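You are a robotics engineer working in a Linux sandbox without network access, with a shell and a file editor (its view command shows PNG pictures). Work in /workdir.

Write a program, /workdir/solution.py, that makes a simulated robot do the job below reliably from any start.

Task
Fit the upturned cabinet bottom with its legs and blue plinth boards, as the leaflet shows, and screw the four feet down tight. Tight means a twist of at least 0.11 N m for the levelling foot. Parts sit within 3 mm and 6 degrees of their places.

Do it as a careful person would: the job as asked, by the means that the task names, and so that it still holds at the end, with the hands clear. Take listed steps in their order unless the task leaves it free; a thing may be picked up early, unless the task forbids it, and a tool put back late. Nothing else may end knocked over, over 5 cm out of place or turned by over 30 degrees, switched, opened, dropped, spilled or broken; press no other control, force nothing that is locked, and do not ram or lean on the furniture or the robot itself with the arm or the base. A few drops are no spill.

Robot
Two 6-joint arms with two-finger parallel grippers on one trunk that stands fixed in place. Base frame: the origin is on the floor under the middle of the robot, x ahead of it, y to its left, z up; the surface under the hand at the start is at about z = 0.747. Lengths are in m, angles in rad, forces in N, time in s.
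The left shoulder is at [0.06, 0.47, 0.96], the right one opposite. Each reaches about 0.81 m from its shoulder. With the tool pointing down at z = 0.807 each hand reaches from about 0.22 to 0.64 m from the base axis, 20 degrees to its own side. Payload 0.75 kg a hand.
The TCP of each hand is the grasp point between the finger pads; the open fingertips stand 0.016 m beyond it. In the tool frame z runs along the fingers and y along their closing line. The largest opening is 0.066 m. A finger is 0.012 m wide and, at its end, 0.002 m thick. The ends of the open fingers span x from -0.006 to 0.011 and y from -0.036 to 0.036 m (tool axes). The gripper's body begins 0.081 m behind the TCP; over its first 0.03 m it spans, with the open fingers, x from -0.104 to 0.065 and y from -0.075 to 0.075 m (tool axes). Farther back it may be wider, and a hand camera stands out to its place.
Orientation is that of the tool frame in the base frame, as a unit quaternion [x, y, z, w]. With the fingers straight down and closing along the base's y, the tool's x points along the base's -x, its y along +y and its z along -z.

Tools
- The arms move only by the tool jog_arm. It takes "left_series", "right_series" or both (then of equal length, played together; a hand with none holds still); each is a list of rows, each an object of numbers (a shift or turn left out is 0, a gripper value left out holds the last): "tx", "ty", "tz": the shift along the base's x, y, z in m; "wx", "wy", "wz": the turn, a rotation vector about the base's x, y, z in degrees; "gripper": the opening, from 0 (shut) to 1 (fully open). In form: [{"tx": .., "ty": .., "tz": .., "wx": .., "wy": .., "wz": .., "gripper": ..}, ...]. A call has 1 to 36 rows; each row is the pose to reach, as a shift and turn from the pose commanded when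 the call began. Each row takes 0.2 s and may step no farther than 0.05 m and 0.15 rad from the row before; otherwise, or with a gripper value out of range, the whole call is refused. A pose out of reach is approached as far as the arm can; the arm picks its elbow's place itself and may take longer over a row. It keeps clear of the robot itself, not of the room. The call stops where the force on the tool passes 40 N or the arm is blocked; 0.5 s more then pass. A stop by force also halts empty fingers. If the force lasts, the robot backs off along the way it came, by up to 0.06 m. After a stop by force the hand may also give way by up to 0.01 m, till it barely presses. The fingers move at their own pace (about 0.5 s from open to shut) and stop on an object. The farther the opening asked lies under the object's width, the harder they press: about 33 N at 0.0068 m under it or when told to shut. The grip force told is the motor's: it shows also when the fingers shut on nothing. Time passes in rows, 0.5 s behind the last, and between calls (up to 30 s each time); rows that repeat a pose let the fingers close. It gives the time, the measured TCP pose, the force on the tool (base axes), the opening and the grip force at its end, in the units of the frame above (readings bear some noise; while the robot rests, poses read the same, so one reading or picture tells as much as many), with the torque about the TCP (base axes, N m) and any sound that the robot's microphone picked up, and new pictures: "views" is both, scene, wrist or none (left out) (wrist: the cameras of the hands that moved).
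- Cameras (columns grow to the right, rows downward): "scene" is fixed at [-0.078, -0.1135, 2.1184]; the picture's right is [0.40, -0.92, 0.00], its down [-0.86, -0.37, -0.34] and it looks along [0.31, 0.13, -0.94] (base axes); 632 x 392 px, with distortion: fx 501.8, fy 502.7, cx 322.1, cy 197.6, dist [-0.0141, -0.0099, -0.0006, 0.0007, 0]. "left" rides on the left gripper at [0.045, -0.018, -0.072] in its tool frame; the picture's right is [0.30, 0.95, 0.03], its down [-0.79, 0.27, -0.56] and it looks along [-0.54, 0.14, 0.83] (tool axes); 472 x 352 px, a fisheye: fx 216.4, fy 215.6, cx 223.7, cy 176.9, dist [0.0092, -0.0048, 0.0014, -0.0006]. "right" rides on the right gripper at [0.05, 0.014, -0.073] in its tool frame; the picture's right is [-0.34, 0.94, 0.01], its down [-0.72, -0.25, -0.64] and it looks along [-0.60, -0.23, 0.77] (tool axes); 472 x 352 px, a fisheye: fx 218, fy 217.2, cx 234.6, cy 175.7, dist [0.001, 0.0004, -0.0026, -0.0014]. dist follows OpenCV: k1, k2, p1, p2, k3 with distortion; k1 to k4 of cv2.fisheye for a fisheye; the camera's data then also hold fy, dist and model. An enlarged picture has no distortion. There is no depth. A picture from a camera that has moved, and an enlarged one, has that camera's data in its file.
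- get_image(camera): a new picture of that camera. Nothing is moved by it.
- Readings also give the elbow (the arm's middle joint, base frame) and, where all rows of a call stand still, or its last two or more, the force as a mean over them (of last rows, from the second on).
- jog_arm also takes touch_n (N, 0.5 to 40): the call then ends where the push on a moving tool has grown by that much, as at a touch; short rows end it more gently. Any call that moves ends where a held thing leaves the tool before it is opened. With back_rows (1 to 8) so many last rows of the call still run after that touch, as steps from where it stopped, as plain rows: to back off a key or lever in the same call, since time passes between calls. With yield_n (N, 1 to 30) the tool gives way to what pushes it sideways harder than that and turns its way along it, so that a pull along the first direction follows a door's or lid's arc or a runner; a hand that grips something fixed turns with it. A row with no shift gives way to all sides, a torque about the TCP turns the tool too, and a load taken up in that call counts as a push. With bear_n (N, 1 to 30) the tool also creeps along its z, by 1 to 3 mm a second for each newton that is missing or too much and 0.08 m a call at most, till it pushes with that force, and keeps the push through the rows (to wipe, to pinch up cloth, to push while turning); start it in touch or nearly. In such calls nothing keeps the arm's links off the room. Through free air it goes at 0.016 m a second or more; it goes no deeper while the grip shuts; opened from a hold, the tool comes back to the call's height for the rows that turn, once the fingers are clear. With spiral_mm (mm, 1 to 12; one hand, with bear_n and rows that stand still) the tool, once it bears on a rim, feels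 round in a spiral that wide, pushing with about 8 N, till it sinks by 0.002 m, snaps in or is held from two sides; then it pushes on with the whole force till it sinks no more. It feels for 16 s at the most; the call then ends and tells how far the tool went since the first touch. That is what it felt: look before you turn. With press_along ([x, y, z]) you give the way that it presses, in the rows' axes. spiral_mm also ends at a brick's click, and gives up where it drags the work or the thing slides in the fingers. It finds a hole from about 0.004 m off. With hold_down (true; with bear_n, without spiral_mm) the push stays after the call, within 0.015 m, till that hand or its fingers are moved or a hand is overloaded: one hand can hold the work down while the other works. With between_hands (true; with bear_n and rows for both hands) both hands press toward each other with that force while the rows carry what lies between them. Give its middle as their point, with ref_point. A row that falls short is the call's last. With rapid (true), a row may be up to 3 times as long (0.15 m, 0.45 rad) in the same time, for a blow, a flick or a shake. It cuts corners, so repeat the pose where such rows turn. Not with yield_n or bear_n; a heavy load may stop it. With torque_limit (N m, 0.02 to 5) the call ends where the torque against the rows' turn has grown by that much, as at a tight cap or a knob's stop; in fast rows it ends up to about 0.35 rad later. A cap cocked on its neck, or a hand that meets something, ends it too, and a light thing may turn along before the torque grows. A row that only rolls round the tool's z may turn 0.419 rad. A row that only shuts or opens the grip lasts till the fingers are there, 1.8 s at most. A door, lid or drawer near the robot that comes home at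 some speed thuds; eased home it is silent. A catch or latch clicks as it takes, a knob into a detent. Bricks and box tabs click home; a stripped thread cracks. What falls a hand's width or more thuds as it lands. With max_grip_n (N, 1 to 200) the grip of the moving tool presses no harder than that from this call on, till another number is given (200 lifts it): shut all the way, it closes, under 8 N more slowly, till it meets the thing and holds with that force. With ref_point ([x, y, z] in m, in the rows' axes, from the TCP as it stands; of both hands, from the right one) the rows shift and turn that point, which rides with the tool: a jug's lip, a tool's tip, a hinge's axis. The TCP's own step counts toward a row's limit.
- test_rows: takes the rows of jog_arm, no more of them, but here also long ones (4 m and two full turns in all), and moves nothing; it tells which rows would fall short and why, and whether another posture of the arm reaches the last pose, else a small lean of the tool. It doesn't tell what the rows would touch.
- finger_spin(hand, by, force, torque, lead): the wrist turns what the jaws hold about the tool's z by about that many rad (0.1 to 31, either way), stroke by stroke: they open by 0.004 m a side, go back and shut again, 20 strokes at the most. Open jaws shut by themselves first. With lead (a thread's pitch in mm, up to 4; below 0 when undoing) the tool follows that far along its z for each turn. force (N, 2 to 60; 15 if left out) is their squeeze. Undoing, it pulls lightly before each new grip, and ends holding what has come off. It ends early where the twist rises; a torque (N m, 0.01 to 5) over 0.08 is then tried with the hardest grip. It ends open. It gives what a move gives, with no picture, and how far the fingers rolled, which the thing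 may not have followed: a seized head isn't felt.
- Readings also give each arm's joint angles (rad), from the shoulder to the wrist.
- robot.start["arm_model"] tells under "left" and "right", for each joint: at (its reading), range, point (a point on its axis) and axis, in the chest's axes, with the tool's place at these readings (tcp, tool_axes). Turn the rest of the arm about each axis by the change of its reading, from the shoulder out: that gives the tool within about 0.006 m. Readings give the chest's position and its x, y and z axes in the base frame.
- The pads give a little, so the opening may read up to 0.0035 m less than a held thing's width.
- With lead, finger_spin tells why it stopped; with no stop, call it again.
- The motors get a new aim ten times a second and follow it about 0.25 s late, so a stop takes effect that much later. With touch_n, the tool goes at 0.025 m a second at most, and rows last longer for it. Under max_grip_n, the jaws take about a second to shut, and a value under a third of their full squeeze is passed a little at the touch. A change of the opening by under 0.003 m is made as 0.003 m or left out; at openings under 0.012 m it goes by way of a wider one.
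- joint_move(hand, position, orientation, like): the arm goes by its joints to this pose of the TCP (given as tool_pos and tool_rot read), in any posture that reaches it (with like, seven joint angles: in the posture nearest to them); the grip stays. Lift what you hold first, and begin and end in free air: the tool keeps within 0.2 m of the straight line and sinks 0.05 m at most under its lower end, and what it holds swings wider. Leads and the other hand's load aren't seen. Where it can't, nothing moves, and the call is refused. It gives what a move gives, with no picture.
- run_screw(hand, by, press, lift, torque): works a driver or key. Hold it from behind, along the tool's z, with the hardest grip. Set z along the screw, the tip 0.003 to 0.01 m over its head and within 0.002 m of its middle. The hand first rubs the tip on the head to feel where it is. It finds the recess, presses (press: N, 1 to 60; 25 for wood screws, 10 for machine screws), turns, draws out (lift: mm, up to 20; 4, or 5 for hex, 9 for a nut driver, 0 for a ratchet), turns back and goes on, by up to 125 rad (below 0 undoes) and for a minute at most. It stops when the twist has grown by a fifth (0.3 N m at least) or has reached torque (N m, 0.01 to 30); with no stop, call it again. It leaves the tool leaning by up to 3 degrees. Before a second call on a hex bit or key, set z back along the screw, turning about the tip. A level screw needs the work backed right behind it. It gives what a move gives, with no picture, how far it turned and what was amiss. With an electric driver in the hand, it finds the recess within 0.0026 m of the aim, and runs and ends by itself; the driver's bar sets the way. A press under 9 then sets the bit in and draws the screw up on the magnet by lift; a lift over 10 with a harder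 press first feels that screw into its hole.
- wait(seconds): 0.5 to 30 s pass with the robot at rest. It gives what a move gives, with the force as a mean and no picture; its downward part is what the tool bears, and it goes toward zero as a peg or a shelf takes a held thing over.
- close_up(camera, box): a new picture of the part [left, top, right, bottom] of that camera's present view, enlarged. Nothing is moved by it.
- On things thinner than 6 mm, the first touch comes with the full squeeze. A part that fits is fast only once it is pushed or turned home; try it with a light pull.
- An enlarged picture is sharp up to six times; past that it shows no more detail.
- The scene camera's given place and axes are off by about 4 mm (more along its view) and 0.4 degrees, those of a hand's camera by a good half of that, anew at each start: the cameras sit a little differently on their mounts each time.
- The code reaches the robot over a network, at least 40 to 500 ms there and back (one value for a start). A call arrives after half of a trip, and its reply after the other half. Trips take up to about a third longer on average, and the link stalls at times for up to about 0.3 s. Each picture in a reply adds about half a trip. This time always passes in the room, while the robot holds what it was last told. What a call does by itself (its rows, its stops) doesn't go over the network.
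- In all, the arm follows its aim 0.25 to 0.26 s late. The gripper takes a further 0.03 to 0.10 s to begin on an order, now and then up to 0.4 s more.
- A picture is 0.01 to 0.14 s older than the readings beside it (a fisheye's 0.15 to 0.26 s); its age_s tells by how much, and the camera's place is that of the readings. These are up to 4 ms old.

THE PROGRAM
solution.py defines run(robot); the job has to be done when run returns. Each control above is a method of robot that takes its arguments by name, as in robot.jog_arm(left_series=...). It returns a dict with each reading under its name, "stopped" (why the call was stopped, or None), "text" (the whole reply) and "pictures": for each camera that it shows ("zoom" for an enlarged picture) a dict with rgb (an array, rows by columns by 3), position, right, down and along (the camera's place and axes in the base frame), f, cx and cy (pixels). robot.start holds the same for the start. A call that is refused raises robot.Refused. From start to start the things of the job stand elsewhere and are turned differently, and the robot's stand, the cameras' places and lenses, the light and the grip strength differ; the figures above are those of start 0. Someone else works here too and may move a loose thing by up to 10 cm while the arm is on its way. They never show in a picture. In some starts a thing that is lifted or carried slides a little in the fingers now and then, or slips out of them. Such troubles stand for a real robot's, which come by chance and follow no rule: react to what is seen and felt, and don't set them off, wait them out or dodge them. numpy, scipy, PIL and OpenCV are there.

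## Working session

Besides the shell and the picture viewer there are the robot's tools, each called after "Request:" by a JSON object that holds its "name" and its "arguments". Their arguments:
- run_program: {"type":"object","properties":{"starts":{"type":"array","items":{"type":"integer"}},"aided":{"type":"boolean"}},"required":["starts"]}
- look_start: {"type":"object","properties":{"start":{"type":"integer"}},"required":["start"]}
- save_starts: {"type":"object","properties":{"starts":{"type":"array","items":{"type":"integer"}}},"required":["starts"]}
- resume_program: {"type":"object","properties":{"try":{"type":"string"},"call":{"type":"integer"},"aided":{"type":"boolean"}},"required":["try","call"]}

Start 0 reads:
clock: 0.0
left_tool_pos: [0.3162, 0.1583, 1.0666]
left_tool_rot: [0.002, 1.0, 0.009, -0.008]
left_force: [0.4, -0.7, -0.1]
left_torque: [0.01, -0.01, 0.01]
left_gripper_width: 0.0659
left_finger_force: 0.1
left_joint angles: [0.881, 0.168, 0.0, 1.335, 0.002, 1.663, 0.878]
left_elbow: [0.129, 0.3859, 1.2461]
right_tool_pos: [0.2822, -0.0569, 1.0382]
right_tool_rot: [-0.004, 1.0, -0.01, -0.006]
right_force: [0.7, 0.0, 0.3]
right_torque: [0.05, 0.0, -0.01]
right_gripper_width: 0.0659
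right_finger_force: 0.1
right_joint angles: [1.077, 0.414, 0.0, 1.066, 0.002, 1.686, 1.07]
right_elbow: [0.1429, -0.3159, 1.211]
chest position: [0.0, -0.0, 0.96]
chest axes: [[1.0, -0.0001, 0.0], [0.0001, 1.0, 0.0], [0.0, 0.0, 1.0]]
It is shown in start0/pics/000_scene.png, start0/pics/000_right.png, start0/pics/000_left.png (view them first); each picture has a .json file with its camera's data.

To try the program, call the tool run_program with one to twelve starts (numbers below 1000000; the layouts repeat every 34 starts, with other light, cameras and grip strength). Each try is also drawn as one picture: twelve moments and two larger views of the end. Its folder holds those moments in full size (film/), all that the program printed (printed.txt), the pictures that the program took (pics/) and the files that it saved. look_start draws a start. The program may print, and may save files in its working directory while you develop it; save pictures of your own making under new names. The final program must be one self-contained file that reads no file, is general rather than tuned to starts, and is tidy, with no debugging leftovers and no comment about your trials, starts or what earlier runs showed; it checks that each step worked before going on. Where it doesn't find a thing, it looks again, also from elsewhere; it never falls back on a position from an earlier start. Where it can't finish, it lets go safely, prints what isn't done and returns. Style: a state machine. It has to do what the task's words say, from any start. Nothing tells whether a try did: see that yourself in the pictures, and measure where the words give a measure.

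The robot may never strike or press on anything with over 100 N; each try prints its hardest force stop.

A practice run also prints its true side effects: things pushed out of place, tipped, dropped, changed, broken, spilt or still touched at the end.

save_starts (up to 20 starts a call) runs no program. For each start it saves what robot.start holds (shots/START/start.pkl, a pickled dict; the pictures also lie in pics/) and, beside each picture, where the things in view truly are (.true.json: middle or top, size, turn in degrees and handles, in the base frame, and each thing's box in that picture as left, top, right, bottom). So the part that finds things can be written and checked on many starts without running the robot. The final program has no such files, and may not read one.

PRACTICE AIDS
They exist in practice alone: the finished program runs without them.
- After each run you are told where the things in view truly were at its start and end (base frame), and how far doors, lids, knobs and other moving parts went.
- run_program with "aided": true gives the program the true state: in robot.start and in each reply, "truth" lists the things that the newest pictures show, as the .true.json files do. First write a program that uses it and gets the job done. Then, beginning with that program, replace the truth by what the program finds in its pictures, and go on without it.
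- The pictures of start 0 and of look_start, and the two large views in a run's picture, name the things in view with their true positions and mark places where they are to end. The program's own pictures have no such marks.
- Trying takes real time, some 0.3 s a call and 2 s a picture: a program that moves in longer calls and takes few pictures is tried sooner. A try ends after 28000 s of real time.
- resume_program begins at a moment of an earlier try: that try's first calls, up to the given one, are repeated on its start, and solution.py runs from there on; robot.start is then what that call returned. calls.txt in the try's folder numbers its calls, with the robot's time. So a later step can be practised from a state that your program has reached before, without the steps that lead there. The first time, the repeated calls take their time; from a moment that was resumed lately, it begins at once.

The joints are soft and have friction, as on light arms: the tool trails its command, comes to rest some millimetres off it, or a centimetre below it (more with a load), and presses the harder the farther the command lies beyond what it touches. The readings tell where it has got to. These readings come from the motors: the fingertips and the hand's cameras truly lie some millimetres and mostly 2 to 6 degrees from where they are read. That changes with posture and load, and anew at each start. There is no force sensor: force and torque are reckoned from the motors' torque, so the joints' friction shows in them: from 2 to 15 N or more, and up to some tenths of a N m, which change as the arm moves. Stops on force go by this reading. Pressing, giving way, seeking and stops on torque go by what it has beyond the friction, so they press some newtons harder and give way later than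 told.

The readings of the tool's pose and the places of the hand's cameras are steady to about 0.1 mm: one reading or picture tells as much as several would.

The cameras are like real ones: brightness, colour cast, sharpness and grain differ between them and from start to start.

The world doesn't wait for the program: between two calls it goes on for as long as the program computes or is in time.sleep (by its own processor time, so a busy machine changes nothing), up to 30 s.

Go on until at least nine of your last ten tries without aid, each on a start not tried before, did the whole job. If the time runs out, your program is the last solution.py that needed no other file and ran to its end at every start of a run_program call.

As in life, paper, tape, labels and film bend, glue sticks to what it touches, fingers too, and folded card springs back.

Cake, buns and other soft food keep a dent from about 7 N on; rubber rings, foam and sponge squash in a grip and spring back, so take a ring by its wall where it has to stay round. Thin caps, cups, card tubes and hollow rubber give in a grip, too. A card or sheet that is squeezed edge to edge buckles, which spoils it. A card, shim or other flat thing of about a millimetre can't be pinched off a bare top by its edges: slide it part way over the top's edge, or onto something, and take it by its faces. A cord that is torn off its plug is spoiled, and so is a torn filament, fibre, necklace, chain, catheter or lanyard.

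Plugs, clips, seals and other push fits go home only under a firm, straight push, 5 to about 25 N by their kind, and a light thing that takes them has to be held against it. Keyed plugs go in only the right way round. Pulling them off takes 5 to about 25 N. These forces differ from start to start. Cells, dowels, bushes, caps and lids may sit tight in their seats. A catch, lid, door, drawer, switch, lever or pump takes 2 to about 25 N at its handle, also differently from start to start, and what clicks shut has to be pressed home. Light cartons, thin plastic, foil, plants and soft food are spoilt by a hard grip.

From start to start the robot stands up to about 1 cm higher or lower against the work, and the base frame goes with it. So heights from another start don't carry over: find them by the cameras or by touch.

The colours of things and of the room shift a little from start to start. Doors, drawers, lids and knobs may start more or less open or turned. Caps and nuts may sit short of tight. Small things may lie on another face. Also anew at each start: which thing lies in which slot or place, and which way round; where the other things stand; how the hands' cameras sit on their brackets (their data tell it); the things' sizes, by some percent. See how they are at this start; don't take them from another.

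```bash
cd /workdir; ls -laR . | head -50; cat start0/pics/*.json; nproc; free -g; python3 -c "import cv2, numpy, scipy; print(cv2.__version__, numpy.__version__, scipy.__version__)"
```

```text
.:
total 16
drwxr-xr-x  4 agent agent 4096 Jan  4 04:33 .
drwxr-xr-x 22 root  root  4096 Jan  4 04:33 ..
drwxr-xr-x  2 agent agent 4096 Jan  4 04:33 pics
drwxr-xr-x  3 agent agent 4096 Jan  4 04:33 start0

./pics:
total 8
drwxr-xr-x 2 agent agent 4096 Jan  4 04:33 .
drwxr-xr-x 4 agent agent 4096 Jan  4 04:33 ..

./start0:
total 12
drwxr-xr-x 3 agent agent 4096 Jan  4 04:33 .
drwxr-xr-x 4 agent agent 4096 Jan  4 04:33 ..
drwxr-xr-x 2 agent agent 4096 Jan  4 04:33 pics

./start0/pics:
total 960
drwxr-xr-x 2 agent agent   4096 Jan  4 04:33 .
drwxr-xr-x 3 agent agent   4096 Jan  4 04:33 ..
-rw-r--r-- 1 agent agent    275 Jan  1  1970 000_left.json
-rw-r--r-- 1 agent agent 243507 Jan  1  1970 000_left.png
-rw-r--r-- 1 agent agent    275 Jan  1  1970 000_right.json
-rw-r--r-- 1 agent agent 284409 Jan  1  1970 000_right.png
-rw-r--r-- 1 agent agent    279 Jan  1  1970 000_scene.json
-rw-r--r-- 1 agent agent 429919 Jan  1  1970 000_scene.png
{"position": [0.2727, 0.1392, 1.1404], "right": [-0.2969, 0.9548, -0.0139], "down": [0.7964, 0.2556, 0.5482], "along": [0.527, 0.1518, -0.8362], "f": 216.4, "cx": 223.7, "cy": 176.9, "fy": 215.6, "dist": [0.0092, -0.0048, 0.0014, -0.0006], "model": "fisheye", "age_s": 0.158}{"position": [0.232, -0.0418, 1.1117], "right": [0.333, 0.9422, -0.0362], "down": [0.7349, -0.2353, 0.6361], "along": [0.5908, -0.2384, -0.7708], "f": 218.0, "cx": 234.6, "cy": 175.7, "fy": 217.2, "dist": [0.001, 0.0004, -0.0026, -0.0014], "model": "fisheye", "age_s": 0.237}{"position": [-0.078, -0.1135, 2.1184], "right": [0.3969, -0.9179, 0.0], "down": [-0.8642, -0.3737, -0.3371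], "along": [0.3094, 0.1338, -0.9415], "f": 501.8, "cx": 322.1, "cy": 197.6, "fy": 502.7, "dist": [-0.0141, -0.0099, -0.0006, 0.0007, 0], "model": "radial", "age_s": 0.047}2
               total        used        free      shared  buff/cache   available
Mem:               3           0           3           0           0           3
Swap:              0           0           0
4.12.0 2.3.5 1.16.1
```

View /workdir/start0/pics/000_scene.png

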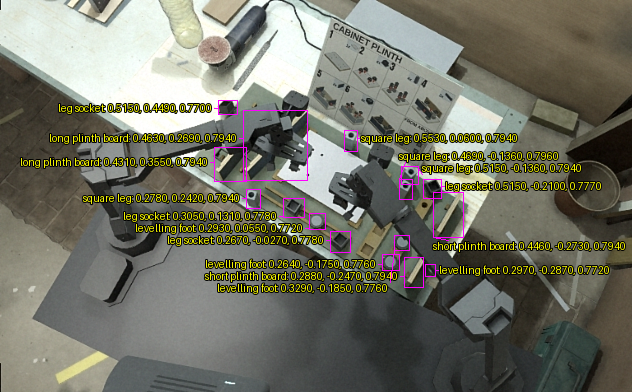

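View /workdir/start0/pics/000_right.png

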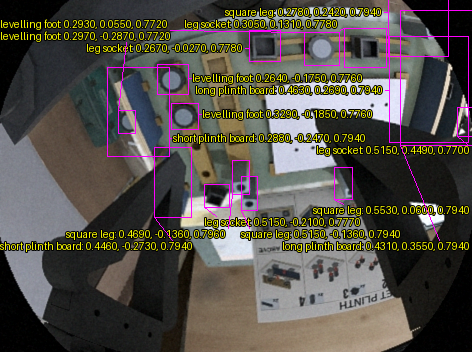

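View /workdir/start0/pics/000_left.png

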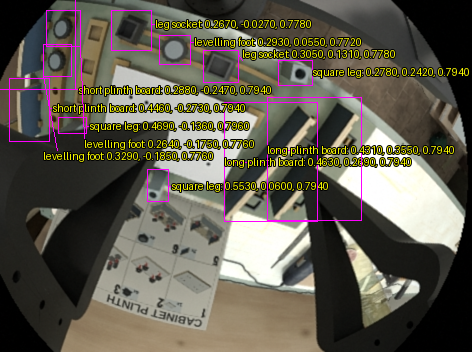

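Request:
{"name": "save_starts", "arguments": {"starts": [0,1,2,3,4,5,6,7,8,9,10,11,12,13,14,15,16,17,18,19]}}

```text
shots/0: start.pkl, pics/000_scene.true.json, pics/000_right.true.json, pics/000_left.true.json
shots/1: start.pkl, pics/000_scene.true.json, pics/000_right.true.json, pics/000_left.true.json
shots/2: start.pkl, pics/000_scene.true.json, pics/000_right.true.json, pics/000_left.true.json
shots/3: start.pkl, pics/000_scene.true.json, pics/000_right.true.json, pics/000_left.true.json
shots/4: start.pkl, pics/000_scene.true.json, pics/000_right.true.json, pics/000_left.true.json
shots/5: start.pkl, pics/000_scene.true.json, pics/000_right.true.json, pics/000_left.true.json
shots/6: start.pkl, pics/000_scene.true.json, pics/000_right.true.json, pics/000_left.true.json
shots/7: start.pkl, pics/000_scene.true.json, pics/000_right.true.json, pics/000_left.true.json
shots/8: start.pkl, pics/000_scene.true.json, pics/000_right.true.json, pics/000_left.true.json
shots/9: start.pkl, pics/000_scene.true.json, pics/000_right.true.json, pics/000_left.true.json
shots/10: start.pkl, pics/000_scene.true.json, pics/000_right.true.json, pics/000_left.true.json
shots/11: start.pkl, pics/000_scene.true.json, pics/000_right.true.json, pics/000_left.true.json
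shots/12: start.pkl, pics/000_scene.true.json, pics/000_right.true.json, pics/000_left.true.json
shots/13: start.pkl, pics/000_scene.true.json, pics/000_right.true.json, pics/000_left.true.json
shots/14: start.pkl, pics/000_scene.true.json, pics/000_right.true.json, pics/000_left.true.json
shots/15: start.pkl, pics/000_scene.true.json, pics/000_right.true.json, pics/000_left.true.json
shots/16: start.pkl, pics/000_scene.true.json, pics/000_right.true.json, pics/000_left.true.json
shots/17: start.pkl, pics/000_scene.true.json, pics/000_right.true.json, pics/000_left.true.json
shots/18: start.pkl, pics/000_scene.true.json, pics/000_right.true.json, pics/000_left.true.json
shots/19: start.pkl, pics/000_scene.true.json, pics/000_right.true.json, pics/000_left.true.json
```

Request:
{"name": "look_start", "arguments": {"start": 1}}

```text
clock: 0.0
left_tool_pos: [0.3424, 0.0856, 1.027]
left_tool_rot: [0.003, 1.0, 0.01, -0.007]
left_force: [-0.1, 0.6, -0.1]
left_torque: [0.0, 0.05, 0.0]
left_gripper_width: 0.0659
left_finger_force: 0.0
left_joint angles: [0.937, 0.443, 0.0, 1.056, 0.0, 1.667, 0.93]
left_elbow: [0.1681, 0.3229, 1.205]
right_tool_pos: [0.3081, -0.1731, 1.0504]
right_tool_rot: [0.003, 1.0, -0.008, -0.007]
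right_force: [0.0, 0.4, 0.1]
right_torque: [0.0, -0.03, -0.04]
right_gripper_width: 0.0659
right_finger_force: 0.0
right_joint angles: [0.874, 0.106, 0.0, 1.471, 0.002, 1.585, 0.878]
right_elbow: [0.118, -0.4, 1.2519]
chest position: [0.0, 0.0001, 0.9601]
chest axes: [[1.0, -0.0002, 0.0], [0.0002, 1.0, 0.0], [0.0, 0.0, 1.0]]
pictures: runs/002_start1/pics/000_scene.png, runs/002_start1/pics/000_right.png, runs/002_start1/pics/000_left.png
```

```bash
cd /workdir; ls shots/0 shots/0/pics; cat shots/0/pics/000_scene.true.json; echo; python3 -c "
import pickle
d=pickle.load(open('shots/0/start.pkl','rb'))
for k,v in d.items():
    if k=='pictures':
        for c,p in v.items(): print(c,{a:(b if a!='rgb' else b.shape) for a,b in p.items()})
    else: print(k,repr(v))
"
```

```text
shots/0:
pics
start.pkl

shots/0/pics:
000_left.json
000_left.png
000_left.true.json
000_right.json
000_right.png
000_right.true.json
000_scene.json
000_scene.png
000_scene.true.json
{"time_s": 0.0, "things": [{"name": "leg socket", "centre": [0.515, 0.449, 0.77], "size": [0.046, 0.04, 0.036], "yaw": -85.0, "tilt": 32, "foot_top_z": [0.739, 0.801], "box": [218, 100, 237, 114]}, {"name": "square leg", "centre": [0.553, 0.06, 0.794], "size": [0.026, 0.026, 0.069], "yaw": -92.0, "tilt": 0, "foot_top_z": [0.759, 0.829], "box": [344, 130, 357, 151]}, {"name": "leg socket", "centre": [0.305, 0.131, 0.778], "size": [0.046, 0.04, 0.036], "yaw": -99.0, "tilt": 0, "foot_top_z": [0.76, 0.796], "box": [283, 198, 304, 217]}, {"name": "square leg", "centre": [0.278, 0.242, 0.794], "size": [0.026, 0.026, 0.069], "yaw": 98.0, "tilt": 0, "foot_top_z": [0.759, 0.829], "box": [246, 189, 260, 208]}, {"name": "leg socket", "centre": [0.515, -0.21, 0.777], "size": [0.046, 0.04, 0.036], "yaw": -133.0, "tilt": 0, "foot_top_z":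 [0.759, 0.795], "box": [423, 179, 441, 198]}, {"name": "square leg", "centre": [0.515, -0.136, 0.794], "size": [0.026, 0.026, 0.069], "yaw": 154.0, "tilt": 0, "foot_top_z": [0.759, 0.829], "box": [401, 166, 418, 184]}, {"name": "leg socket", "centre": [0.267, -0.027, 0.778], "size": [0.046, 0.04, 0.036], "yaw": 163.0, "tilt": 0, "foot_top_z": [0.76, 0.796], "box": [330, 231, 350, 252]}, {"name": "square leg", "centre": [0.469, -0.136, 0.796], "size": [0.026, 0.026, 0.069], "yaw": 81.0, "tilt": 0, "foot_top_z": [0.761, 0.831], "box": [399, 179, 412, 199]}, {"name": "long plinth board", "centre": [0.463, 0.269, 0.794], "size": [0.252, 0.053, 0.069], "yaw": -18.0, "tilt": 0, "foot_top_z": [0.759, 0.829], "box": [243, 110, 307, 180]}, {"name": "short plinth board", "centre": [0.288, -0.247, 0.794], "size": [0.129, 0.012, 0.069], "yaw": 171.0, "tilt": 0, "foot_top_z": [0.759, 0.829], "box": [404, 257, 423, 287]}, {"name": "long plinth board", "centre": [0.431, 0.355, 0.794], "size": [0.252, 0.053, 0.069], "yaw": -12.0, "tilt": 0, "foot_top_z": [0.759, 0.829], "box": [214, 147, 246, 181]}, {"name": "short plinth board", "centre": [0.446, -0.273, 0.794], "size": [0.129, 0.012, 0.069], "yaw": 171.0, "tilt": 0, "foot_top_z": [0.759, 0.829], "box": [433, 192, 463, 237]}, {"name": "levelling foot", "centre": [0.264, -0.175, 0.776], "size": [0.043, 0.043, 0.026], "yaw": -137.0, "tilt": 0, "foot_top_z": [0.763, 0.789], "box": [382, 254, 399, 270]}, {"name": "levelling foot", "centre": [0.329, -0.185, 0.776], "size": [0.043, 0.043, 0.026], "yaw": -9.0, "tilt": 0, "foot_top_z": [0.763, 0.789], "box": [394, 235, 409, 250]}, {"name": "levelling foot", "centre": [0.297, -0.287, 0.772], "size": [0.043, 0.043, 0.026], "yaw": -29.0, "tilt": 0, "foot_top_z": [0.759, 0.785], "box": [425, 264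, 435, 276]}, {"name": "levelling foot", "centre": [0.293, 0.055, 0.772], "size": [0.043, 0.043, 0.026], "yaw": 106.0, "tilt": 0, "foot_top_z": [0.759, 0.785], "box": [309, 213, 325, 229]}]}
stopped None
text 'clock: 0.0\nleft_tool_pos: [0.3162, 0.1583, 1.0666]\nleft_tool_rot: [0.002, 1.0, 0.009, -0.008]\nleft_force: [0.4, -0.7, -0.1]\nleft_torque: [0.01, -0.01, 0.01]\nleft_gripper_width: 0.0659\nleft_finger_force: 0.1\nleft_joint angles: [0.881, 0.168, 0.0, 1.335, 0.002, 1.663, 0.878]\nleft_elbow: [0.129, 0.3859, 1.2461]\nright_tool_pos: [0.2822, -0.0569, 1.0382]\nright_tool_rot: [-0.004, 1.0, -0.01, -0.006]\nright_force: [0.7, 0.0, 0.3]\nright_torque: [0.05, 0.0, -0.01]\nright_gripper_width: 0.0659\nright_finger_force: 0.1\nright_joint angles: [1.077, 0.414, 0.0, 1.066, 0.002, 1.686, 1.07]\nright_elbow: [0.1429, -0.3159, 1.211]\nchest position: [0.0, -0.0, 0.96]\nchest axes: [[1.0, -0.0001, 0.0], [0.0001, 1.0, 0.0], [0.0, 0.0, 1.0]]'
clock 0.0
left_tool_pos [0.3162, 0.1583, 1.0666]
left_tool_rot [0.002, 1.0, 0.009, -0.008]
left_force [0.4, -0.7, -0.1]
left_torque [0.01, -0.01, 0.01]
left_gripper_width 0.0659
left_finger_force 0.1
left_joint angles [0.881, 0.168, 0.0, 1.335, 0.002, 1.663, 0.878]
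left_elbow [0.129, 0.3859, 1.2461]
right_tool_pos [0.2822, -0.0569, 1.0382]
right_tool_rot [-0.004, 1.0, -0.01, -0.006]
right_force [0.7, 0.0, 0.3]
right_torque [0.05, 0.0, -0.01]
right_gripper_width 0.0659
right_finger_force 0.1
right_joint angles [1.077, 0.414, 0.0, 1.066, 0.002, 1.686, 1.07]
right_elbow [0.1429, -0.3159, 1.211]
chest position [0.0, -0.0, 0.96]
chest axes [[1.0, -0.0001, 0.0], [0.0001, 1.0, 0.0], [0.0, 0.0, 1.0]]
scene {'position': array([-0.078 , -0.1135,  2.1184]), 'right': array([ 0.3969, -0.9179,  0.    ]), 'down': array([-0.8642, -0.3737, -0.3371]), 'along': array([ 0.3094,  0.1338, -0.9415]), 'f': 501.8, 'cx': 322.1, 'cy': 197.6, 'fy': 502.7, 'dist': array([-0.0141, -0.0099, -0.0006,  0.0007,  0.    ]), 'model': 'radial', 'age_s': 0.047, 'rgb': (392, 632, 3)}
right {'position': array([ 0.232 , -0.0418,  1.1117]), 'right': array([ 0.333 ,  0.9422, -0.0362]), 'down': array([ 0.7349, -0.2353,  0.6361]), 'along': array([ 0.5908, -0.2384, -0.7708]), 'f': 218.0, 'cx': 234.6, 'cy': 175.7, 'fy': 217.2, 'dist': array([ 0.001 ,  0.0004, -0.0026, -0.0014]), 'model': 'fisheye', 'age_s': 0.237, 'rgb': (352, 472, 3)}
left {'position': array([0.2727, 0.1392, 1.1404]), 'right': array([-0.2969,  0.9548, -0.0139]), 'down': array([0.7964, 0.2556, 0.5482]), 'along': array([ 0.527 ,  0.1518, -0.8362]), 'f': 216.4, 'cx': 223.7, 'cy': 176.9, 'fy': 215.6, 'dist': array([ 0.0092, -0.0048,  0.0014, -0.0006]), 'model': 'fisheye', 'age_s': 0.158, 'rgb': (352, 472, 3)}
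arm_model {'left': {'at': [0.88209, 0.1679, 0.0, 1.3343, 0.00105, 1.6633, 0.8779], 'range': [[-3.05433, 3.05433], [-1.81514, 1.22173], [0.0, 0.0], [0.03491, 3.10669], [-3.05433, 3.05433], [-1.8326, 2.19911], [-3.05433, 3.05433]], 'point': [[0.06, 0.47, -0.048], [0.06, 0.47, 0.0], [0.06, 0.47, 0.0], [0.1292, 0.386, 0.2858], [0.256, 0.2319, 0.2995], [0.3194, 0.1549, 0.3064], [0.3177, 0.1567, 0.2017]], 'axis': [[0.0, 0.0, -1.0], [0.7721, 0.6355, 0.0], [0.0, 0.0, 0.0], [0.7721, 0.6355, 0.0], [-0.634, 0.7703, -0.0685], [0.7722, 0.6354, -0.001], [0.016, -0.0179, 0.9997]], 'slides': [False, False, False, False, False, False, False], 'tcp': [0.3162, 0.1584, 0.1067], 'tool_axes': [[-0.9999, 0.0034, 0.0153], [0.0037, 0.9998, 0.0179], [-0.0152, 0.0179, -0.9997]]}, 'right': {'at': [1.07739, 0.41417, 0.0, 1.06587, 0.00122, 1.68616, 1.07006], 'range': [[-3.05433, 3.05433], [-1.81514, 1.22173], [0.0, 0.0], [0.03491, 3.10669], [-3.05433, 3.05433], [-1.8326, 2.19911], [-3.05433, 3.05433]], 'point': [[0.06, -0.47, -0.0481], [0.06, -0.47, 0.0], [0.06, -0.47, 0.0], [0.143, -0.3157, 0.2507], [0.2374, -0.1403, 0.2688], [0.2845, -0.0525, 0.2779], [0.2832, -0.0548, 0.1731]], 'axis': [[0.0, 0.0, 1.0], [-0.8807, 0.4737, 0.0], [0.0, 0.0, 0.0], [-0.8807, 0.4737, 0.0], [0.4718, 0.8771, 0.0906], [-0.8807, 0.4736, 0.0012], [-0.0127, -0.021, -0.9997]], 'slides': [False, False, False, False, False, False, False], 'tcp': [0.2821, -0.0568, 0.0782], 'tool_axes': [[-0.9999, -0.0065, 0.0121], [-0.0068, 0.9998, -0.021], [-0.0119, -0.021, -0.9997]]}}
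```

```bash
cd /workdir; mkdir -p tmp; python3 -c "
from PIL import Image
for s in [0,1]:
    im=Image.open(f'shots/{s}/pics/000_scene.png').crop((180,0,500,320)).resize((1280,1280),Image.LANCZOS); im.save(f'tmp/s{s}.png')
"
```

```text
(no output)
```

View /workdir/tmp/s0.png

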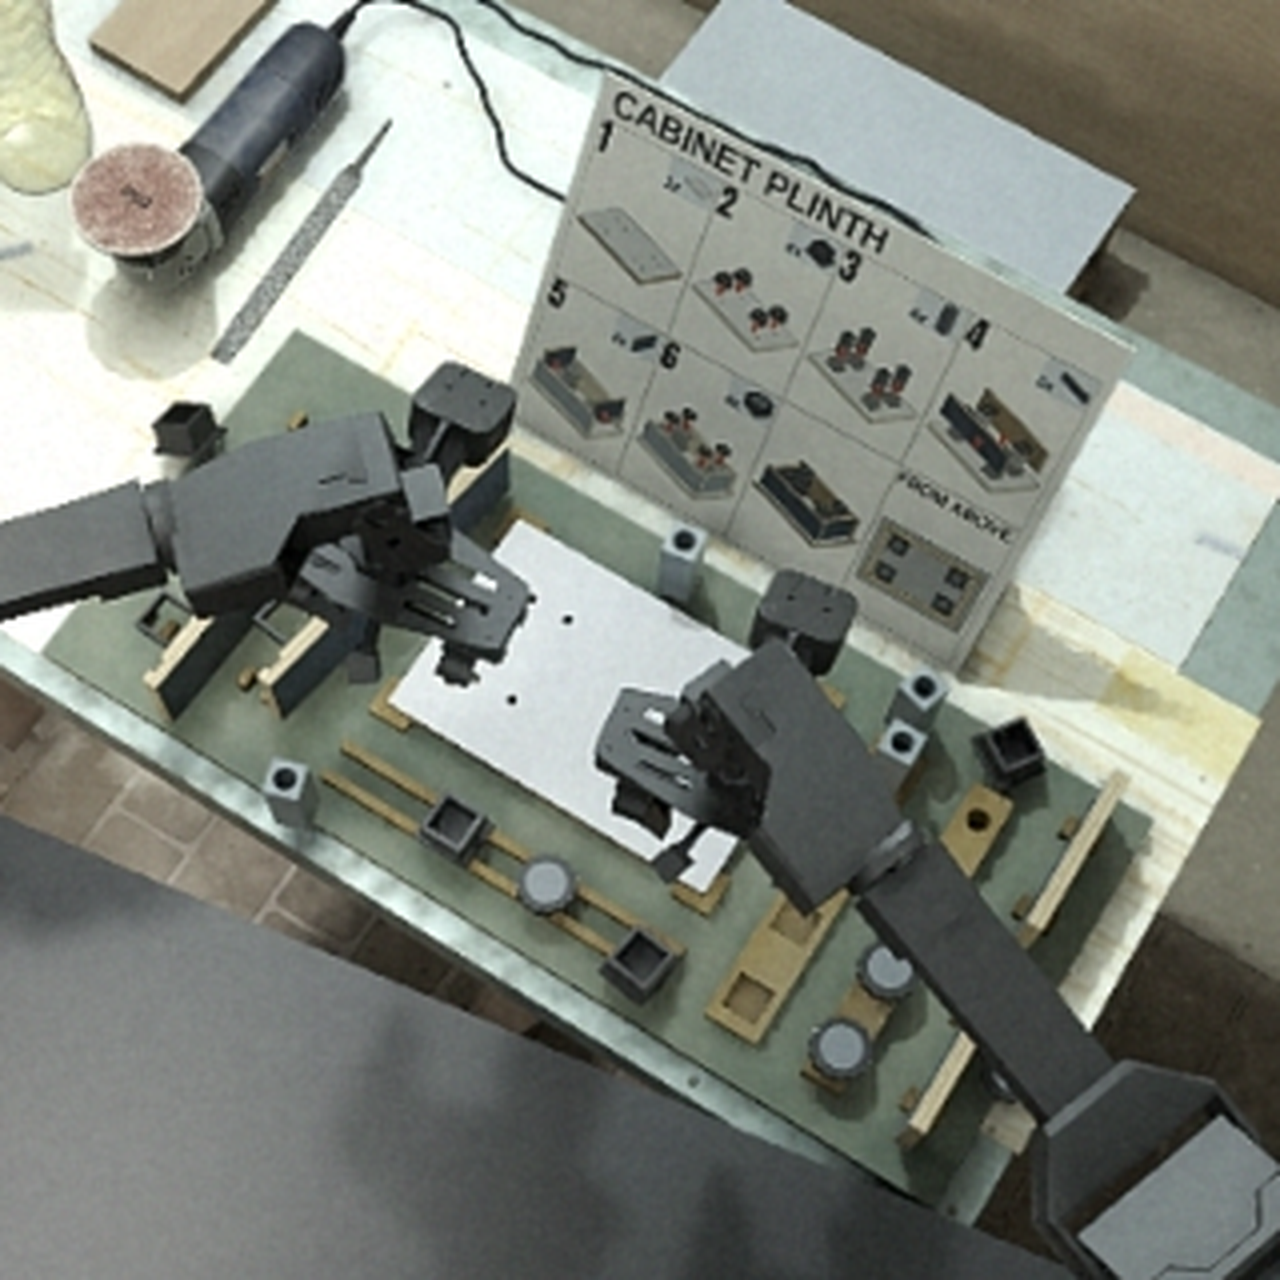

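```bash
cd /workdir; python3 -c "
from PIL import Image
W=Image.new('RGB',(632*3,392*4))
for s in range(12):
    W.paste(Image.open(f'shots/{s}/pics/000_scene.png'),((s%3)*632,(s//3)*392))
W.save('tmp/m.png')
"
python3 - <<'E'
import json
for s in range(20):
    th={}
    for c in ['scene','left','right']:
        for t in json.load(open(f'/workdir/shots/{s}/pics/000_{c}.true.json'))['things']:
            th[(t['name'],tuple(t['centre']))]=t
    print('---',s,len(th))
    for k in sorted(th):
        t=th[k]; print('  ',t['name'][:14].ljust(14),t['centre'],t['size'],t['yaw'],t['tilt'],t['foot_top_z'], {a:b for a,b in t.items() if a not in ('name','centre','size','yaw','tilt','foot_top_z','box')} or '')
    if s>=7: break
E
```

```text
--- 0 16
   leg socket     [0.267, -0.027, 0.778] [0.046, 0.04, 0.036] 163.0 0 [0.76, 0.796] 
   leg socket     [0.305, 0.131, 0.778] [0.046, 0.04, 0.036] -99.0 0 [0.76, 0.796] 
   leg socket     [0.515, -0.21, 0.777] [0.046, 0.04, 0.036] -133.0 0 [0.759, 0.795] 
   leg socket     [0.515, 0.449, 0.77] [0.046, 0.04, 0.036] -85.0 32 [0.739, 0.801] 
   levelling foot [0.264, -0.175, 0.776] [0.043, 0.043, 0.026] -137.0 0 [0.763, 0.789] 
   levelling foot [0.293, 0.055, 0.772] [0.043, 0.043, 0.026] 106.0 0 [0.759, 0.785] 
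   levelling foot [0.297, -0.287, 0.772] [0.043, 0.043, 0.026] -29.0 0 [0.759, 0.785] 
   levelling foot [0.329, -0.185, 0.776] [0.043, 0.043, 0.026] -9.0 0 [0.763, 0.789] 
   long plinth bo [0.431, 0.355, 0.794] [0.252, 0.053, 0.069] -12.0 0 [0.759, 0.829] 
   long plinth bo [0.463, 0.269, 0.794] [0.252, 0.053, 0.069] -18.0 0 [0.759, 0.829] 
   short plinth b [0.288, -0.247, 0.794] [0.129, 0.012, 0.069] 171.0 0 [0.759, 0.829] 
   short plinth b [0.446, -0.273, 0.794] [0.129, 0.012, 0.069] 171.0 0 [0.759, 0.829] 
   square leg     [0.278, 0.242, 0.794] [0.026, 0.026, 0.069] 98.0 0 [0.759, 0.829] 
   square leg     [0.469, -0.136, 0.796] [0.026, 0.026, 0.069] 81.0 0 [0.761, 0.831] 
   square leg     [0.515, -0.136, 0.794] [0.026, 0.026, 0.069] 154.0 0 [0.759, 0.829] 
   square leg     [0.553, 0.06, 0.794] [0.026, 0.026, 0.069] -92.0 0 [0.759, 0.829] 
--- 1 16
   leg socket     [0.393, 0.024, 0.771] [0.046, 0.04, 0.036] 57.0 0 [0.754, 0.789] 
   leg socket     [0.437, 0.119, 0.771] [0.046, 0.04, 0.036] 15.0 0 [0.754, 0.789] 
   leg socket     [0.479, 0.171, 0.771] [0.046, 0.04, 0.036] 49.0 0 [0.754, 0.789] 
   leg socket     [0.527, 0.259, 0.771] [0.046, 0.04, 0.036] 63.0 0 [0.754, 0.789] 
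   levelling foot [0.332, -0.1, 0.769] [0.043, 0.043, 0.026] 6.0 0 [0.757, 0.782] 
   levelling foot [0.389, -0.132, 0.769] [0.043, 0.043, 0.026] -121.0 0 [0.757, 0.782] 
   levelling foot [0.445, -0.165, 0.769] [0.043, 0.043, 0.026] 25.0 0 [0.757, 0.782] 
   levelling foot [0.502, -0.198, 0.769] [0.043, 0.043, 0.026] -125.0 0 [0.757, 0.782] 
   long plinth bo [0.68, 0.34, 0.787] [0.251, 0.053, 0.069] -29.0 0 [0.753, 0.822] 
   long plinth bo [0.763, 0.399, 0.787] [0.251, 0.053, 0.069] -19.0 0 [0.753, 0.822] 
   short plinth b [0.329, -0.175, 0.787] [0.129, 0.012, 0.069] 150.0 0 [0.753, 0.822] 
   short plinth b [0.467, -0.256, 0.787] [0.129, 0.012, 0.069] 150.0 0 [0.753, 0.822] 
   square leg     [0.425, -0.071, 0.789] [0.026, 0.026, 0.069] 64.0 0 [0.755, 0.824] 
   square leg     [0.481, -0.103, 0.789] [0.026, 0.026, 0.069] 60.0 0 [0.755, 0.824] 
   square leg     [0.591, -0.147, 0.787] [0.026, 0.026, 0.069] -146.0 0 [0.753, 0.822] 
   square leg     [0.644, -0.078, 0.787] [0.026, 0.026, 0.069] -69.0 0 [0.753, 0.822] 
--- 2 16
   leg socket     [0.298, 0.015, 0.783] [0.044, 0.038, 0.034] -180.0 3 [0.765, 0.802] 
   leg socket     [0.302, -0.052, 0.784] [0.044, 0.038, 0.034] 90.0 0 [0.766, 0.801] 
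   leg socket     [0.383, 0.21, 0.783] [0.044, 0.038, 0.034] 97.0 0 [0.765, 0.8] 
   leg socket     [0.459, 0.247, 0.783] [0.044, 0.038, 0.034] -17.0 0 [0.765, 0.8] 
   levelling foot [0.28, -0.21, 0.782] [0.041, 0.041, 0.025] -105.0 0 [0.769, 0.794] 
   levelling foot [0.298, -0.334, 0.766] [0.041, 0.041, 0.025] -151.0 0 [0.754, 0.779] 
   levelling foot [0.387, -0.354, 0.766] [0.041, 0.041, 0.025] -34.0 0 [0.754, 0.779] 
   levelling foot [0.404, -0.235, 0.782] [0.041, 0.041, 0.025] 180.0 0 [0.769, 0.794] 
   long plinth bo [0.503, 0.291, 0.799] [0.243, 0.051, 0.067] -23.0 0 [0.765, 0.832] 
   long plinth bo [0.504, 0.44, 0.769] [0.243, 0.051, 0.067] -7.0 43 [0.727, 0.811] 
   short plinth b [0.317, -0.263, 0.799] [0.125, 0.011, 0.067] 169.0 0 [0.765, 0.832] 
   short plinth b [0.453, -0.311, 0.799] [0.125, 0.011, 0.067] 169.0 0 [0.765, 0.832] 
   square leg     [0.294, -0.142, 0.801] [0.025, 0.025, 0.067] 79.0 0 [0.767, 0.834] 
   square leg     [0.356, -0.155, 0.801] [0.025, 0.025, 0.067] 79.0 0 [0.767, 0.834] 
   square leg     [0.549, -0.16, 0.799] [0.025, 0.025, 0.067] -3.0 0 [0.765, 0.832] 
   square leg     [0.562, -0.084, 0.799] [0.025, 0.025, 0.067] -170.0 0 [0.765, 0.832] 
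--- 3 16
   leg socket     [0.358, 0.011, 0.776] [0.043, 0.038, 0.034] -97.0 0 [0.759, 0.793] 
   leg socket     [0.367, 0.084, 0.776] [0.043, 0.038, 0.034] -93.0 0 [0.759, 0.793] 
   leg socket     [0.375, 0.157, 0.776] [0.043, 0.038, 0.034] 83.0 0 [0.759, 0.793] 
   leg socket     [0.384, 0.23, 0.776] [0.043, 0.038, 0.034] -97.0 0 [0.759, 0.793] 
   levelling foot [0.35, -0.135, 0.774] [0.04, 0.04, 0.024] -27.0 0 [0.762, 0.786] 
   levelling foot [0.467, -0.274, 0.759] [0.04, 0.04, 0.024] 162.0 0 [0.747, 0.771] 
   levelling foot [0.473, -0.149, 0.774] [0.04, 0.04, 0.024] 80.0 0 [0.762, 0.786] 
   levelling foot [0.575, -0.183, 0.77] [0.04, 0.04, 0.024] -132.0 0 [0.758, 0.783] 
   long plinth bo [0.517, 0.45, 0.791] [0.239, 0.05, 0.066] -48.0 0 [0.758, 0.824] 
   long plinth bo [0.518, 0.285, 0.791] [0.239, 0.05, 0.066] -3.0 0 [0.758, 0.824] 
   short plinth b [0.375, -0.202, 0.791] [0.123, 0.011, 0.066] 173.0 0 [0.758, 0.824] 
   short plinth b [0.527, -0.22, 0.791] [0.123, 0.011, 0.066] 173.0 0 [0.758, 0.824] 
   square leg     [0.358, -0.068, 0.793] [0.024, 0.024, 0.066] 177.0 0 [0.76, 0.826] 
   square leg     [0.543, -0.089, 0.793] [0.024, 0.024, 0.066] 83.0 0 [0.76, 0.826] 
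   square leg     [0.593, -0.11, 0.791] [0.024, 0.024, 0.066] 164.0 0 [0.758, 0.824] 
   square leg     [0.626, 0.058, 0.791] [0.024, 0.024, 0.066] 142.0 0 [0.758, 0.824] 
--- 4 16
   leg socket     [0.297, -0.068, 0.779] [0.046, 0.04, 0.036] -18.0 0 [0.761, 0.797] 
   leg socket     [0.297, 0.188, 0.779] [0.046, 0.04, 0.036] 92.0 0 [0.761, 0.797] 
   leg socket     [0.3, 0.111, 0.779] [0.046, 0.04, 0.036] 92.0 0 [0.761, 0.797] 
   leg socket     [0.304, 0.043, 0.779] [0.046, 0.04, 0.036] 79.0 0 [0.761, 0.797] 
   levelling foot [0.387, -0.196, 0.777] [0.043, 0.043, 0.026] -123.0 0 [0.764, 0.79] 
   levelling foot [0.434, -0.293, 0.773] [0.043, 0.043, 0.026] -4.0 0 [0.76, 0.786] 
   levelling foot [0.519, -0.19, 0.777] [0.043, 0.043, 0.026] 61.0 0 [0.764, 0.79] 
   levelling foot [0.61, -0.179, 0.761] [0.043, 0.043, 0.026] 141.0 0 [0.748, 0.774] 
   long plinth bo [0.408, 0.437, 0.795] [0.253, 0.053, 0.07] -161.0 0 [0.76, 0.83] 
   long plinth bo [0.416, 0.272, 0.795] [0.253, 0.053, 0.07] -5.0 0 [0.76, 0.83] 
   short plinth b [0.359, -0.265, 0.795] [0.13, 0.012, 0.07] -178.0 0 [0.76, 0.83] 
   short plinth b [0.521, -0.258, 0.795] [0.13, 0.012, 0.07] -178.0 0 [0.76, 0.83] 
   square leg     [0.384, -0.124, 0.797] [0.026, 0.026, 0.07] 92.0 0 [0.762, 0.832] 
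   square leg     [0.516, -0.119, 0.797] [0.026, 0.026, 0.07] 92.0 0 [0.762, 0.832] 
   square leg     [0.546, -0.078, 0.795] [0.026, 0.026, 0.07] -80.0 0 [0.76, 0.83] 
   square leg     [0.589, -0.053, 0.795] [0.026, 0.026, 0.07] 34.0 0 [0.76, 0.83] 
--- 5 16
   leg socket     [0.288, 0.23, 0.786] [0.045, 0.039, 0.035] 34.0 0 [0.769, 0.804] 
   leg socket     [0.31, 0.152, 0.786] [0.045, 0.039, 0.035] -84.0 0 [0.769, 0.804] 
   leg socket     [0.311, 0.093, 0.786] [0.045, 0.039, 0.035] -80.0 0 [0.769, 0.804] 
   leg socket     [0.333, 0.024, 0.786] [0.045, 0.039, 0.035] -24.0 0 [0.769, 0.804] 
   levelling foot [0.344, -0.149, 0.784] [0.042, 0.042, 0.025] 83.0 0 [0.771, 0.797] 
   levelling foot [0.408, -0.143, 0.784] [0.042, 0.042, 0.025] -166.0 0 [0.771, 0.797] 
   levelling foot [0.472, -0.138, 0.784] [0.042, 0.042, 0.025] 126.0 0 [0.771, 0.797] 
   levelling foot [0.536, -0.132, 0.784] [0.042, 0.042, 0.025] -111.0 0 [0.771, 0.797] 
   long plinth bo [0.398, 0.331, 0.802] [0.247, 0.052, 0.068] 7.0 0 [0.768, 0.836] 
   long plinth bo [0.402, 0.495, 0.802] [0.247, 0.052, 0.068] 9.0 0 [0.768, 0.836] 
   short plinth b [0.383, -0.212, 0.802] [0.127, 0.012, 0.068] -175.0 0 [0.768, 0.836] 
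   short plinth b [0.54, -0.198, 0.802] [0.127, 0.012, 0.068] -175.0 0 [0.768, 0.836] 
   square leg     [0.338, -0.079, 0.804] [0.025, 0.025, 0.068] 95.0 0 [0.769, 0.838] 
   square leg     [0.402, -0.073, 0.804] [0.025, 0.025, 0.068] 1.0 0 [0.769, 0.838] 
   square leg     [0.53, -0.063, 0.804] [0.025, 0.025, 0.068] 7.0 0 [0.769, 0.838] 
   square leg     [0.585, -0.125, 0.802] [0.025, 0.025, 0.068] -17.0 0 [0.768, 0.836] 
--- 6 16
   leg socket     [0.308, 0.014, 0.777] [0.043, 0.037, 0.033] 88.0 0 [0.76, 0.793] 
   leg socket     [0.31, 0.086, 0.777] [0.043, 0.037, 0.033] -104.0 0 [0.76, 0.793] 
   leg socket     [0.313, 0.158, 0.777] [0.043, 0.037, 0.033] -97.0 0 [0.76, 0.793] 
   leg socket     [0.316, 0.23, 0.777] [0.043, 0.037, 0.033] 74.0 0 [0.76, 0.793] 
   levelling foot [0.345, -0.258, 0.76] [0.04, 0.04, 0.024] -24.0 0 [0.748, 0.772] 
   levelling foot [0.372, -0.132, 0.775] [0.04, 0.04, 0.024] 70.0 0 [0.763, 0.787] 
   levelling foot [0.482, -0.263, 0.76] [0.04, 0.04, 0.024] 148.0 0 [0.748, 0.772] 
   levelling foot [0.555, -0.261, 0.76] [0.04, 0.04, 0.024] -6.0 0 [0.748, 0.772] 
   long plinth bo [0.409, 0.461, 0.792] [0.235, 0.049, 0.065] -92.0 0 [0.759, 0.824] 
   long plinth bo [0.424, 0.304, 0.792] [0.235, 0.049, 0.065] -2.0 0 [0.759, 0.824] 
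   short plinth b [0.341, -0.194, 0.792] [0.121, 0.011, 0.065] 178.0 0 [0.759, 0.824] 
   short plinth b [0.49, -0.199, 0.792] [0.121, 0.011, 0.065] 178.0 0 [0.759, 0.824] 
   square leg     [0.313, -0.063, 0.793] [0.024, 0.024, 0.065] 88.0 0 [0.761, 0.826] 
   square leg     [0.374, -0.065, 0.793] [0.024, 0.024, 0.065] 91.0 0 [0.761, 0.826] 
   square leg     [0.538, -0.12, 0.792] [0.024, 0.024, 0.065] -55.0 0 [0.759, 0.824] 
   square leg     [0.55, -0.063, 0.792] [0.024, 0.024, 0.065] 49.0 0 [0.759, 0.824] 
--- 7 16
   leg socket     [0.248, 0.243, 0.775] [0.043, 0.037, 0.034] 101.0 0 [0.758, 0.792] 
   leg socket     [0.265, 0.155, 0.775] [0.043, 0.037, 0.034] 87.0 0 [0.758, 0.792] 
   leg socket     [0.288, 0.024, 0.775] [0.043, 0.037, 0.034] 99.0 0 [0.758, 0.792] 
   leg socket     [0.379, -0.044, 0.775] [0.043, 0.037, 0.034] 111.0 4 [0.757, 0.794] 
   levelling foot [0.327, -0.112, 0.773] [0.04, 0.04, 0.024] -176.0 0 [0.761, 0.785] 
   levelling foot [0.332, -0.236, 0.758] [0.04, 0.04, 0.024] -130.0 0 [0.746, 0.77] 
   levelling foot [0.387, -0.1, 0.773] [0.04, 0.04, 0.024] 90.0 0 [0.761, 0.785] 
   levelling foot [0.448, -0.088, 0.773] [0.04, 0.04, 0.024] -34.0 0 [0.761, 0.785] 
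   long plinth bo [0.299, 0.472, 0.79] [0.237, 0.05, 0.065] -176.0 0 [0.757, 0.823] 
   long plinth bo [0.352, 0.335, 0.79] [0.237, 0.05, 0.065] 14.0 0 [0.757, 0.823] 
   short plinth b [0.371, -0.168, 0.79] [0.122, 0.011, 0.065] -169.0 0 [0.757, 0.823] 
   short plinth b [0.52, -0.138, 0.79] [0.122, 0.011, 0.065] -169.0 0 [0.757, 0.823] 
   square leg     [0.314, -0.046, 0.792] [0.024, 0.024, 0.065] 101.0 0 [0.759, 0.825] 
   square leg     [0.435, -0.022, 0.792] [0.024, 0.024, 0.065] 101.0 0 [0.759, 0.825] 
   square leg     [0.548, -0.008, 0.79] [0.024, 0.024, 0.065] -109.0 0 [0.757, 0.823] 
   square leg     [0.548, 0.074, 0.79] [0.024, 0.024, 0.065] 6.0 0 [0.757, 0.823] 
```

View /workdir/tmp/m.png

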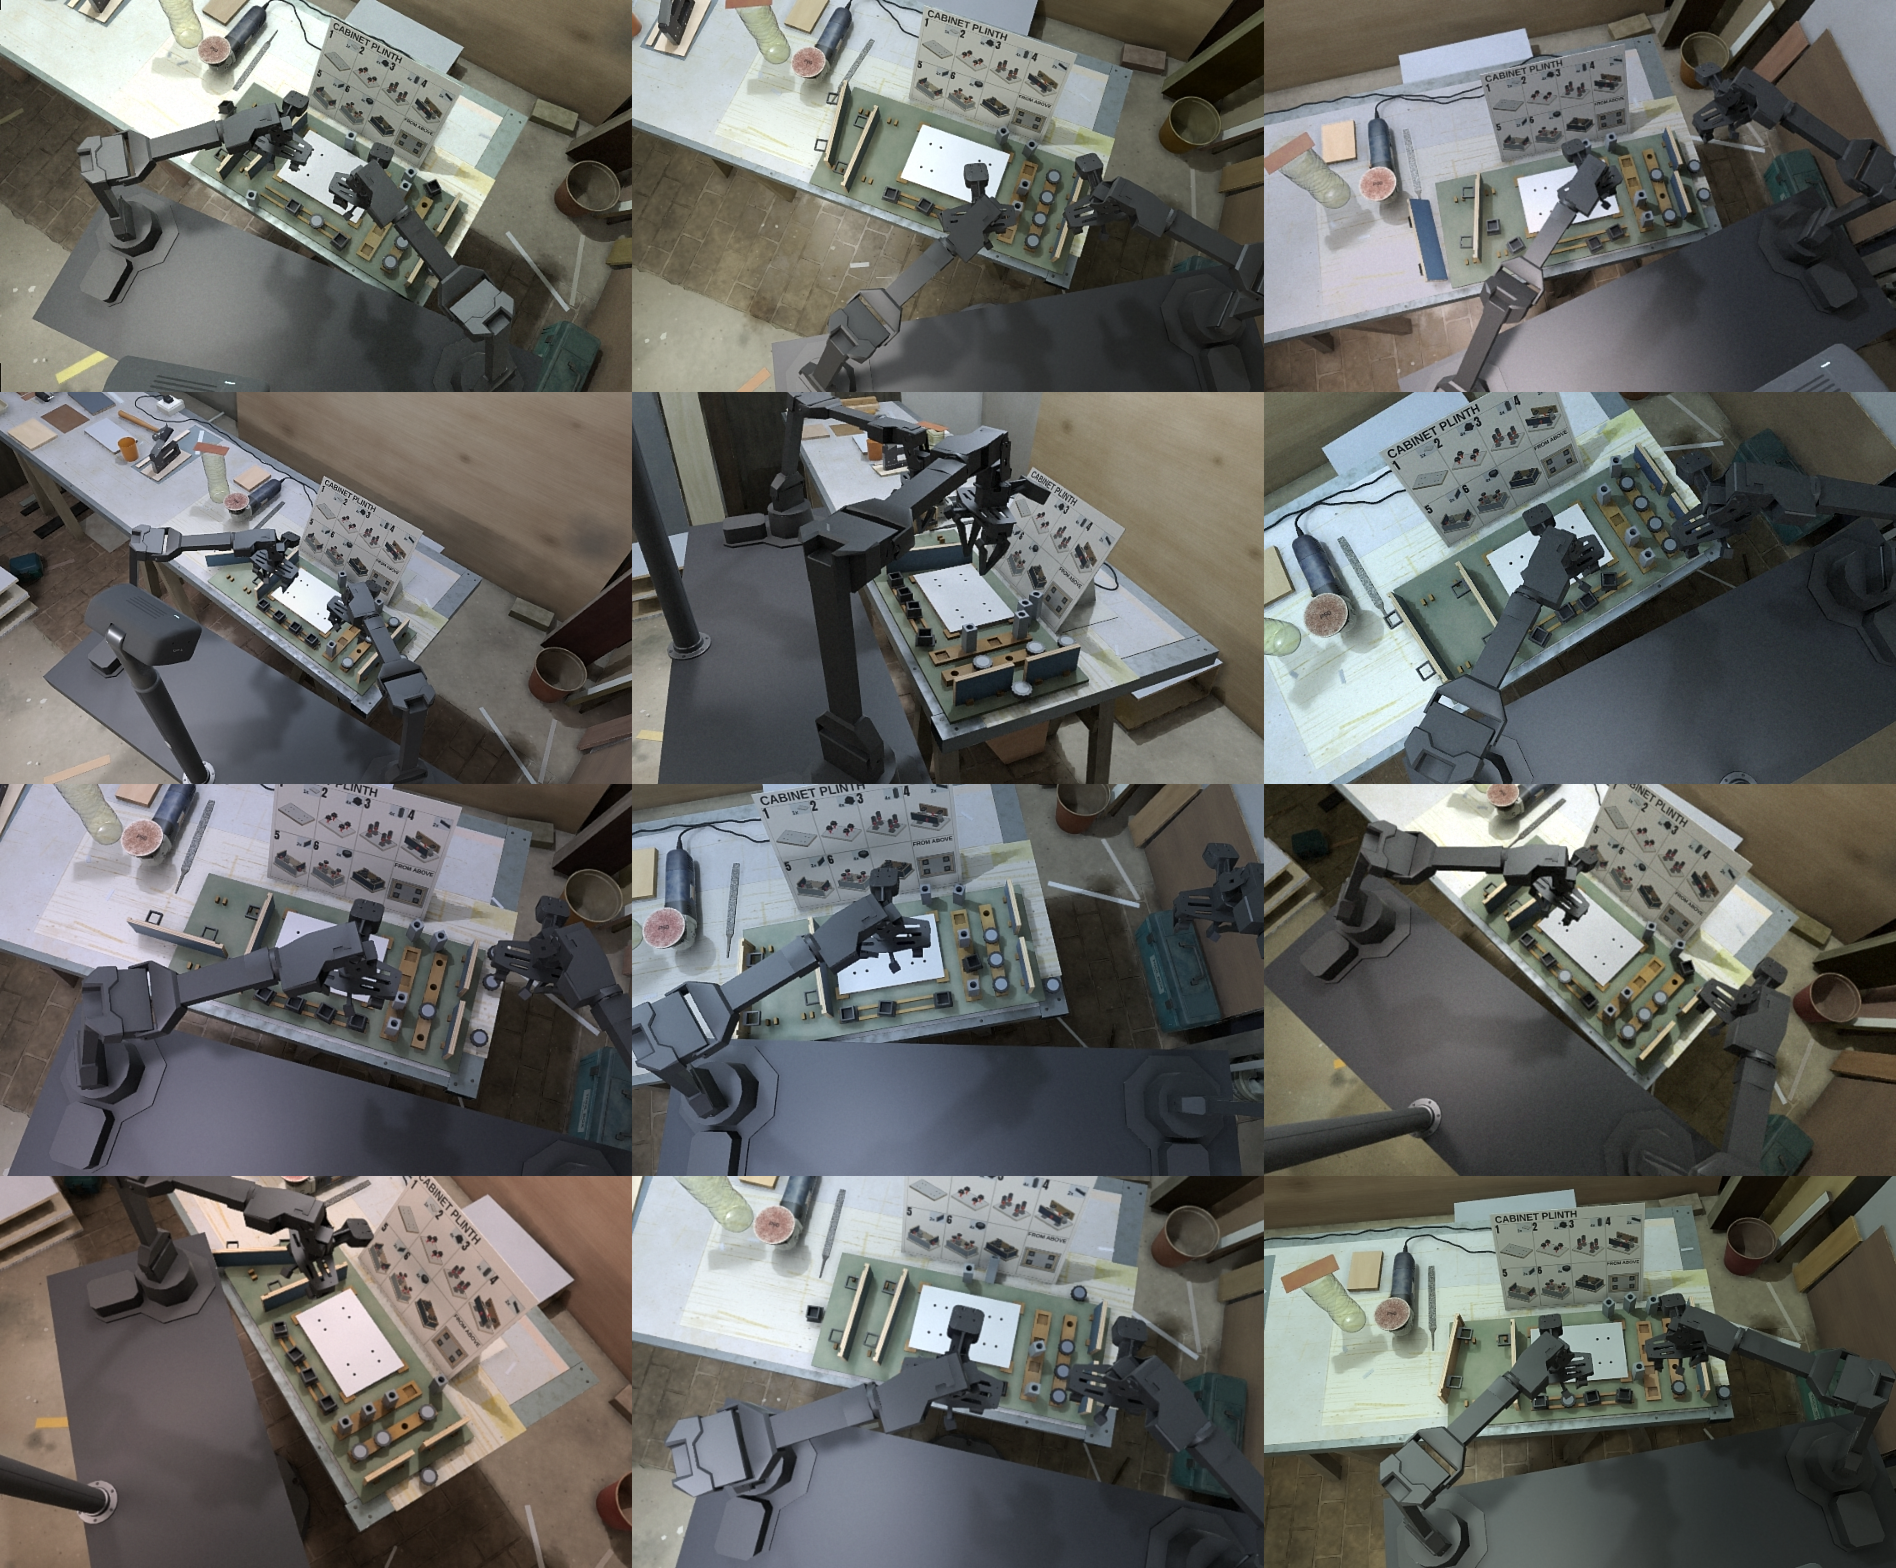

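```bash
cd /workdir; cat > solution.py <<'E'
import numpy as np, pickle
from PIL import Image
def proj(p,X):
    d=np.array(X)-p['position']; z=d@p['along']
    return p['cx']+p['f']*(d@p['right'])/z, p['cy']+p['f']*(d@p['down'])/z
def run(robot):
    print(robot.start.get('truth'))
    print([k for k in robot.start])
    r=robot.jog_arm(left_series=[{'ty':0.04*i,'tx':-0.01*i} for i in range(1,13)],right_series=[{'ty':-0.035*i,'tx':-0.005*i} for i in range(1,13)],views='both')
    print(r['text'])
    print(r.keys())
    p=r['pictures']['scene']
    for box in [[265,0,375,90],[370,0,480,90],[265,50,375,140],[370,50,480,140],[270,120,390,220],[180,70,300,200],[230,180,350,270],[370,140,490,290]]:
        r=robot.close_up(camera='scene',box=box)
        z=r['pictures']['zoom']
        print(r['text'],{a:(b if a!='rgb' else b.shape) for a,b in z.items()})
E
```

```text
(no output)
```

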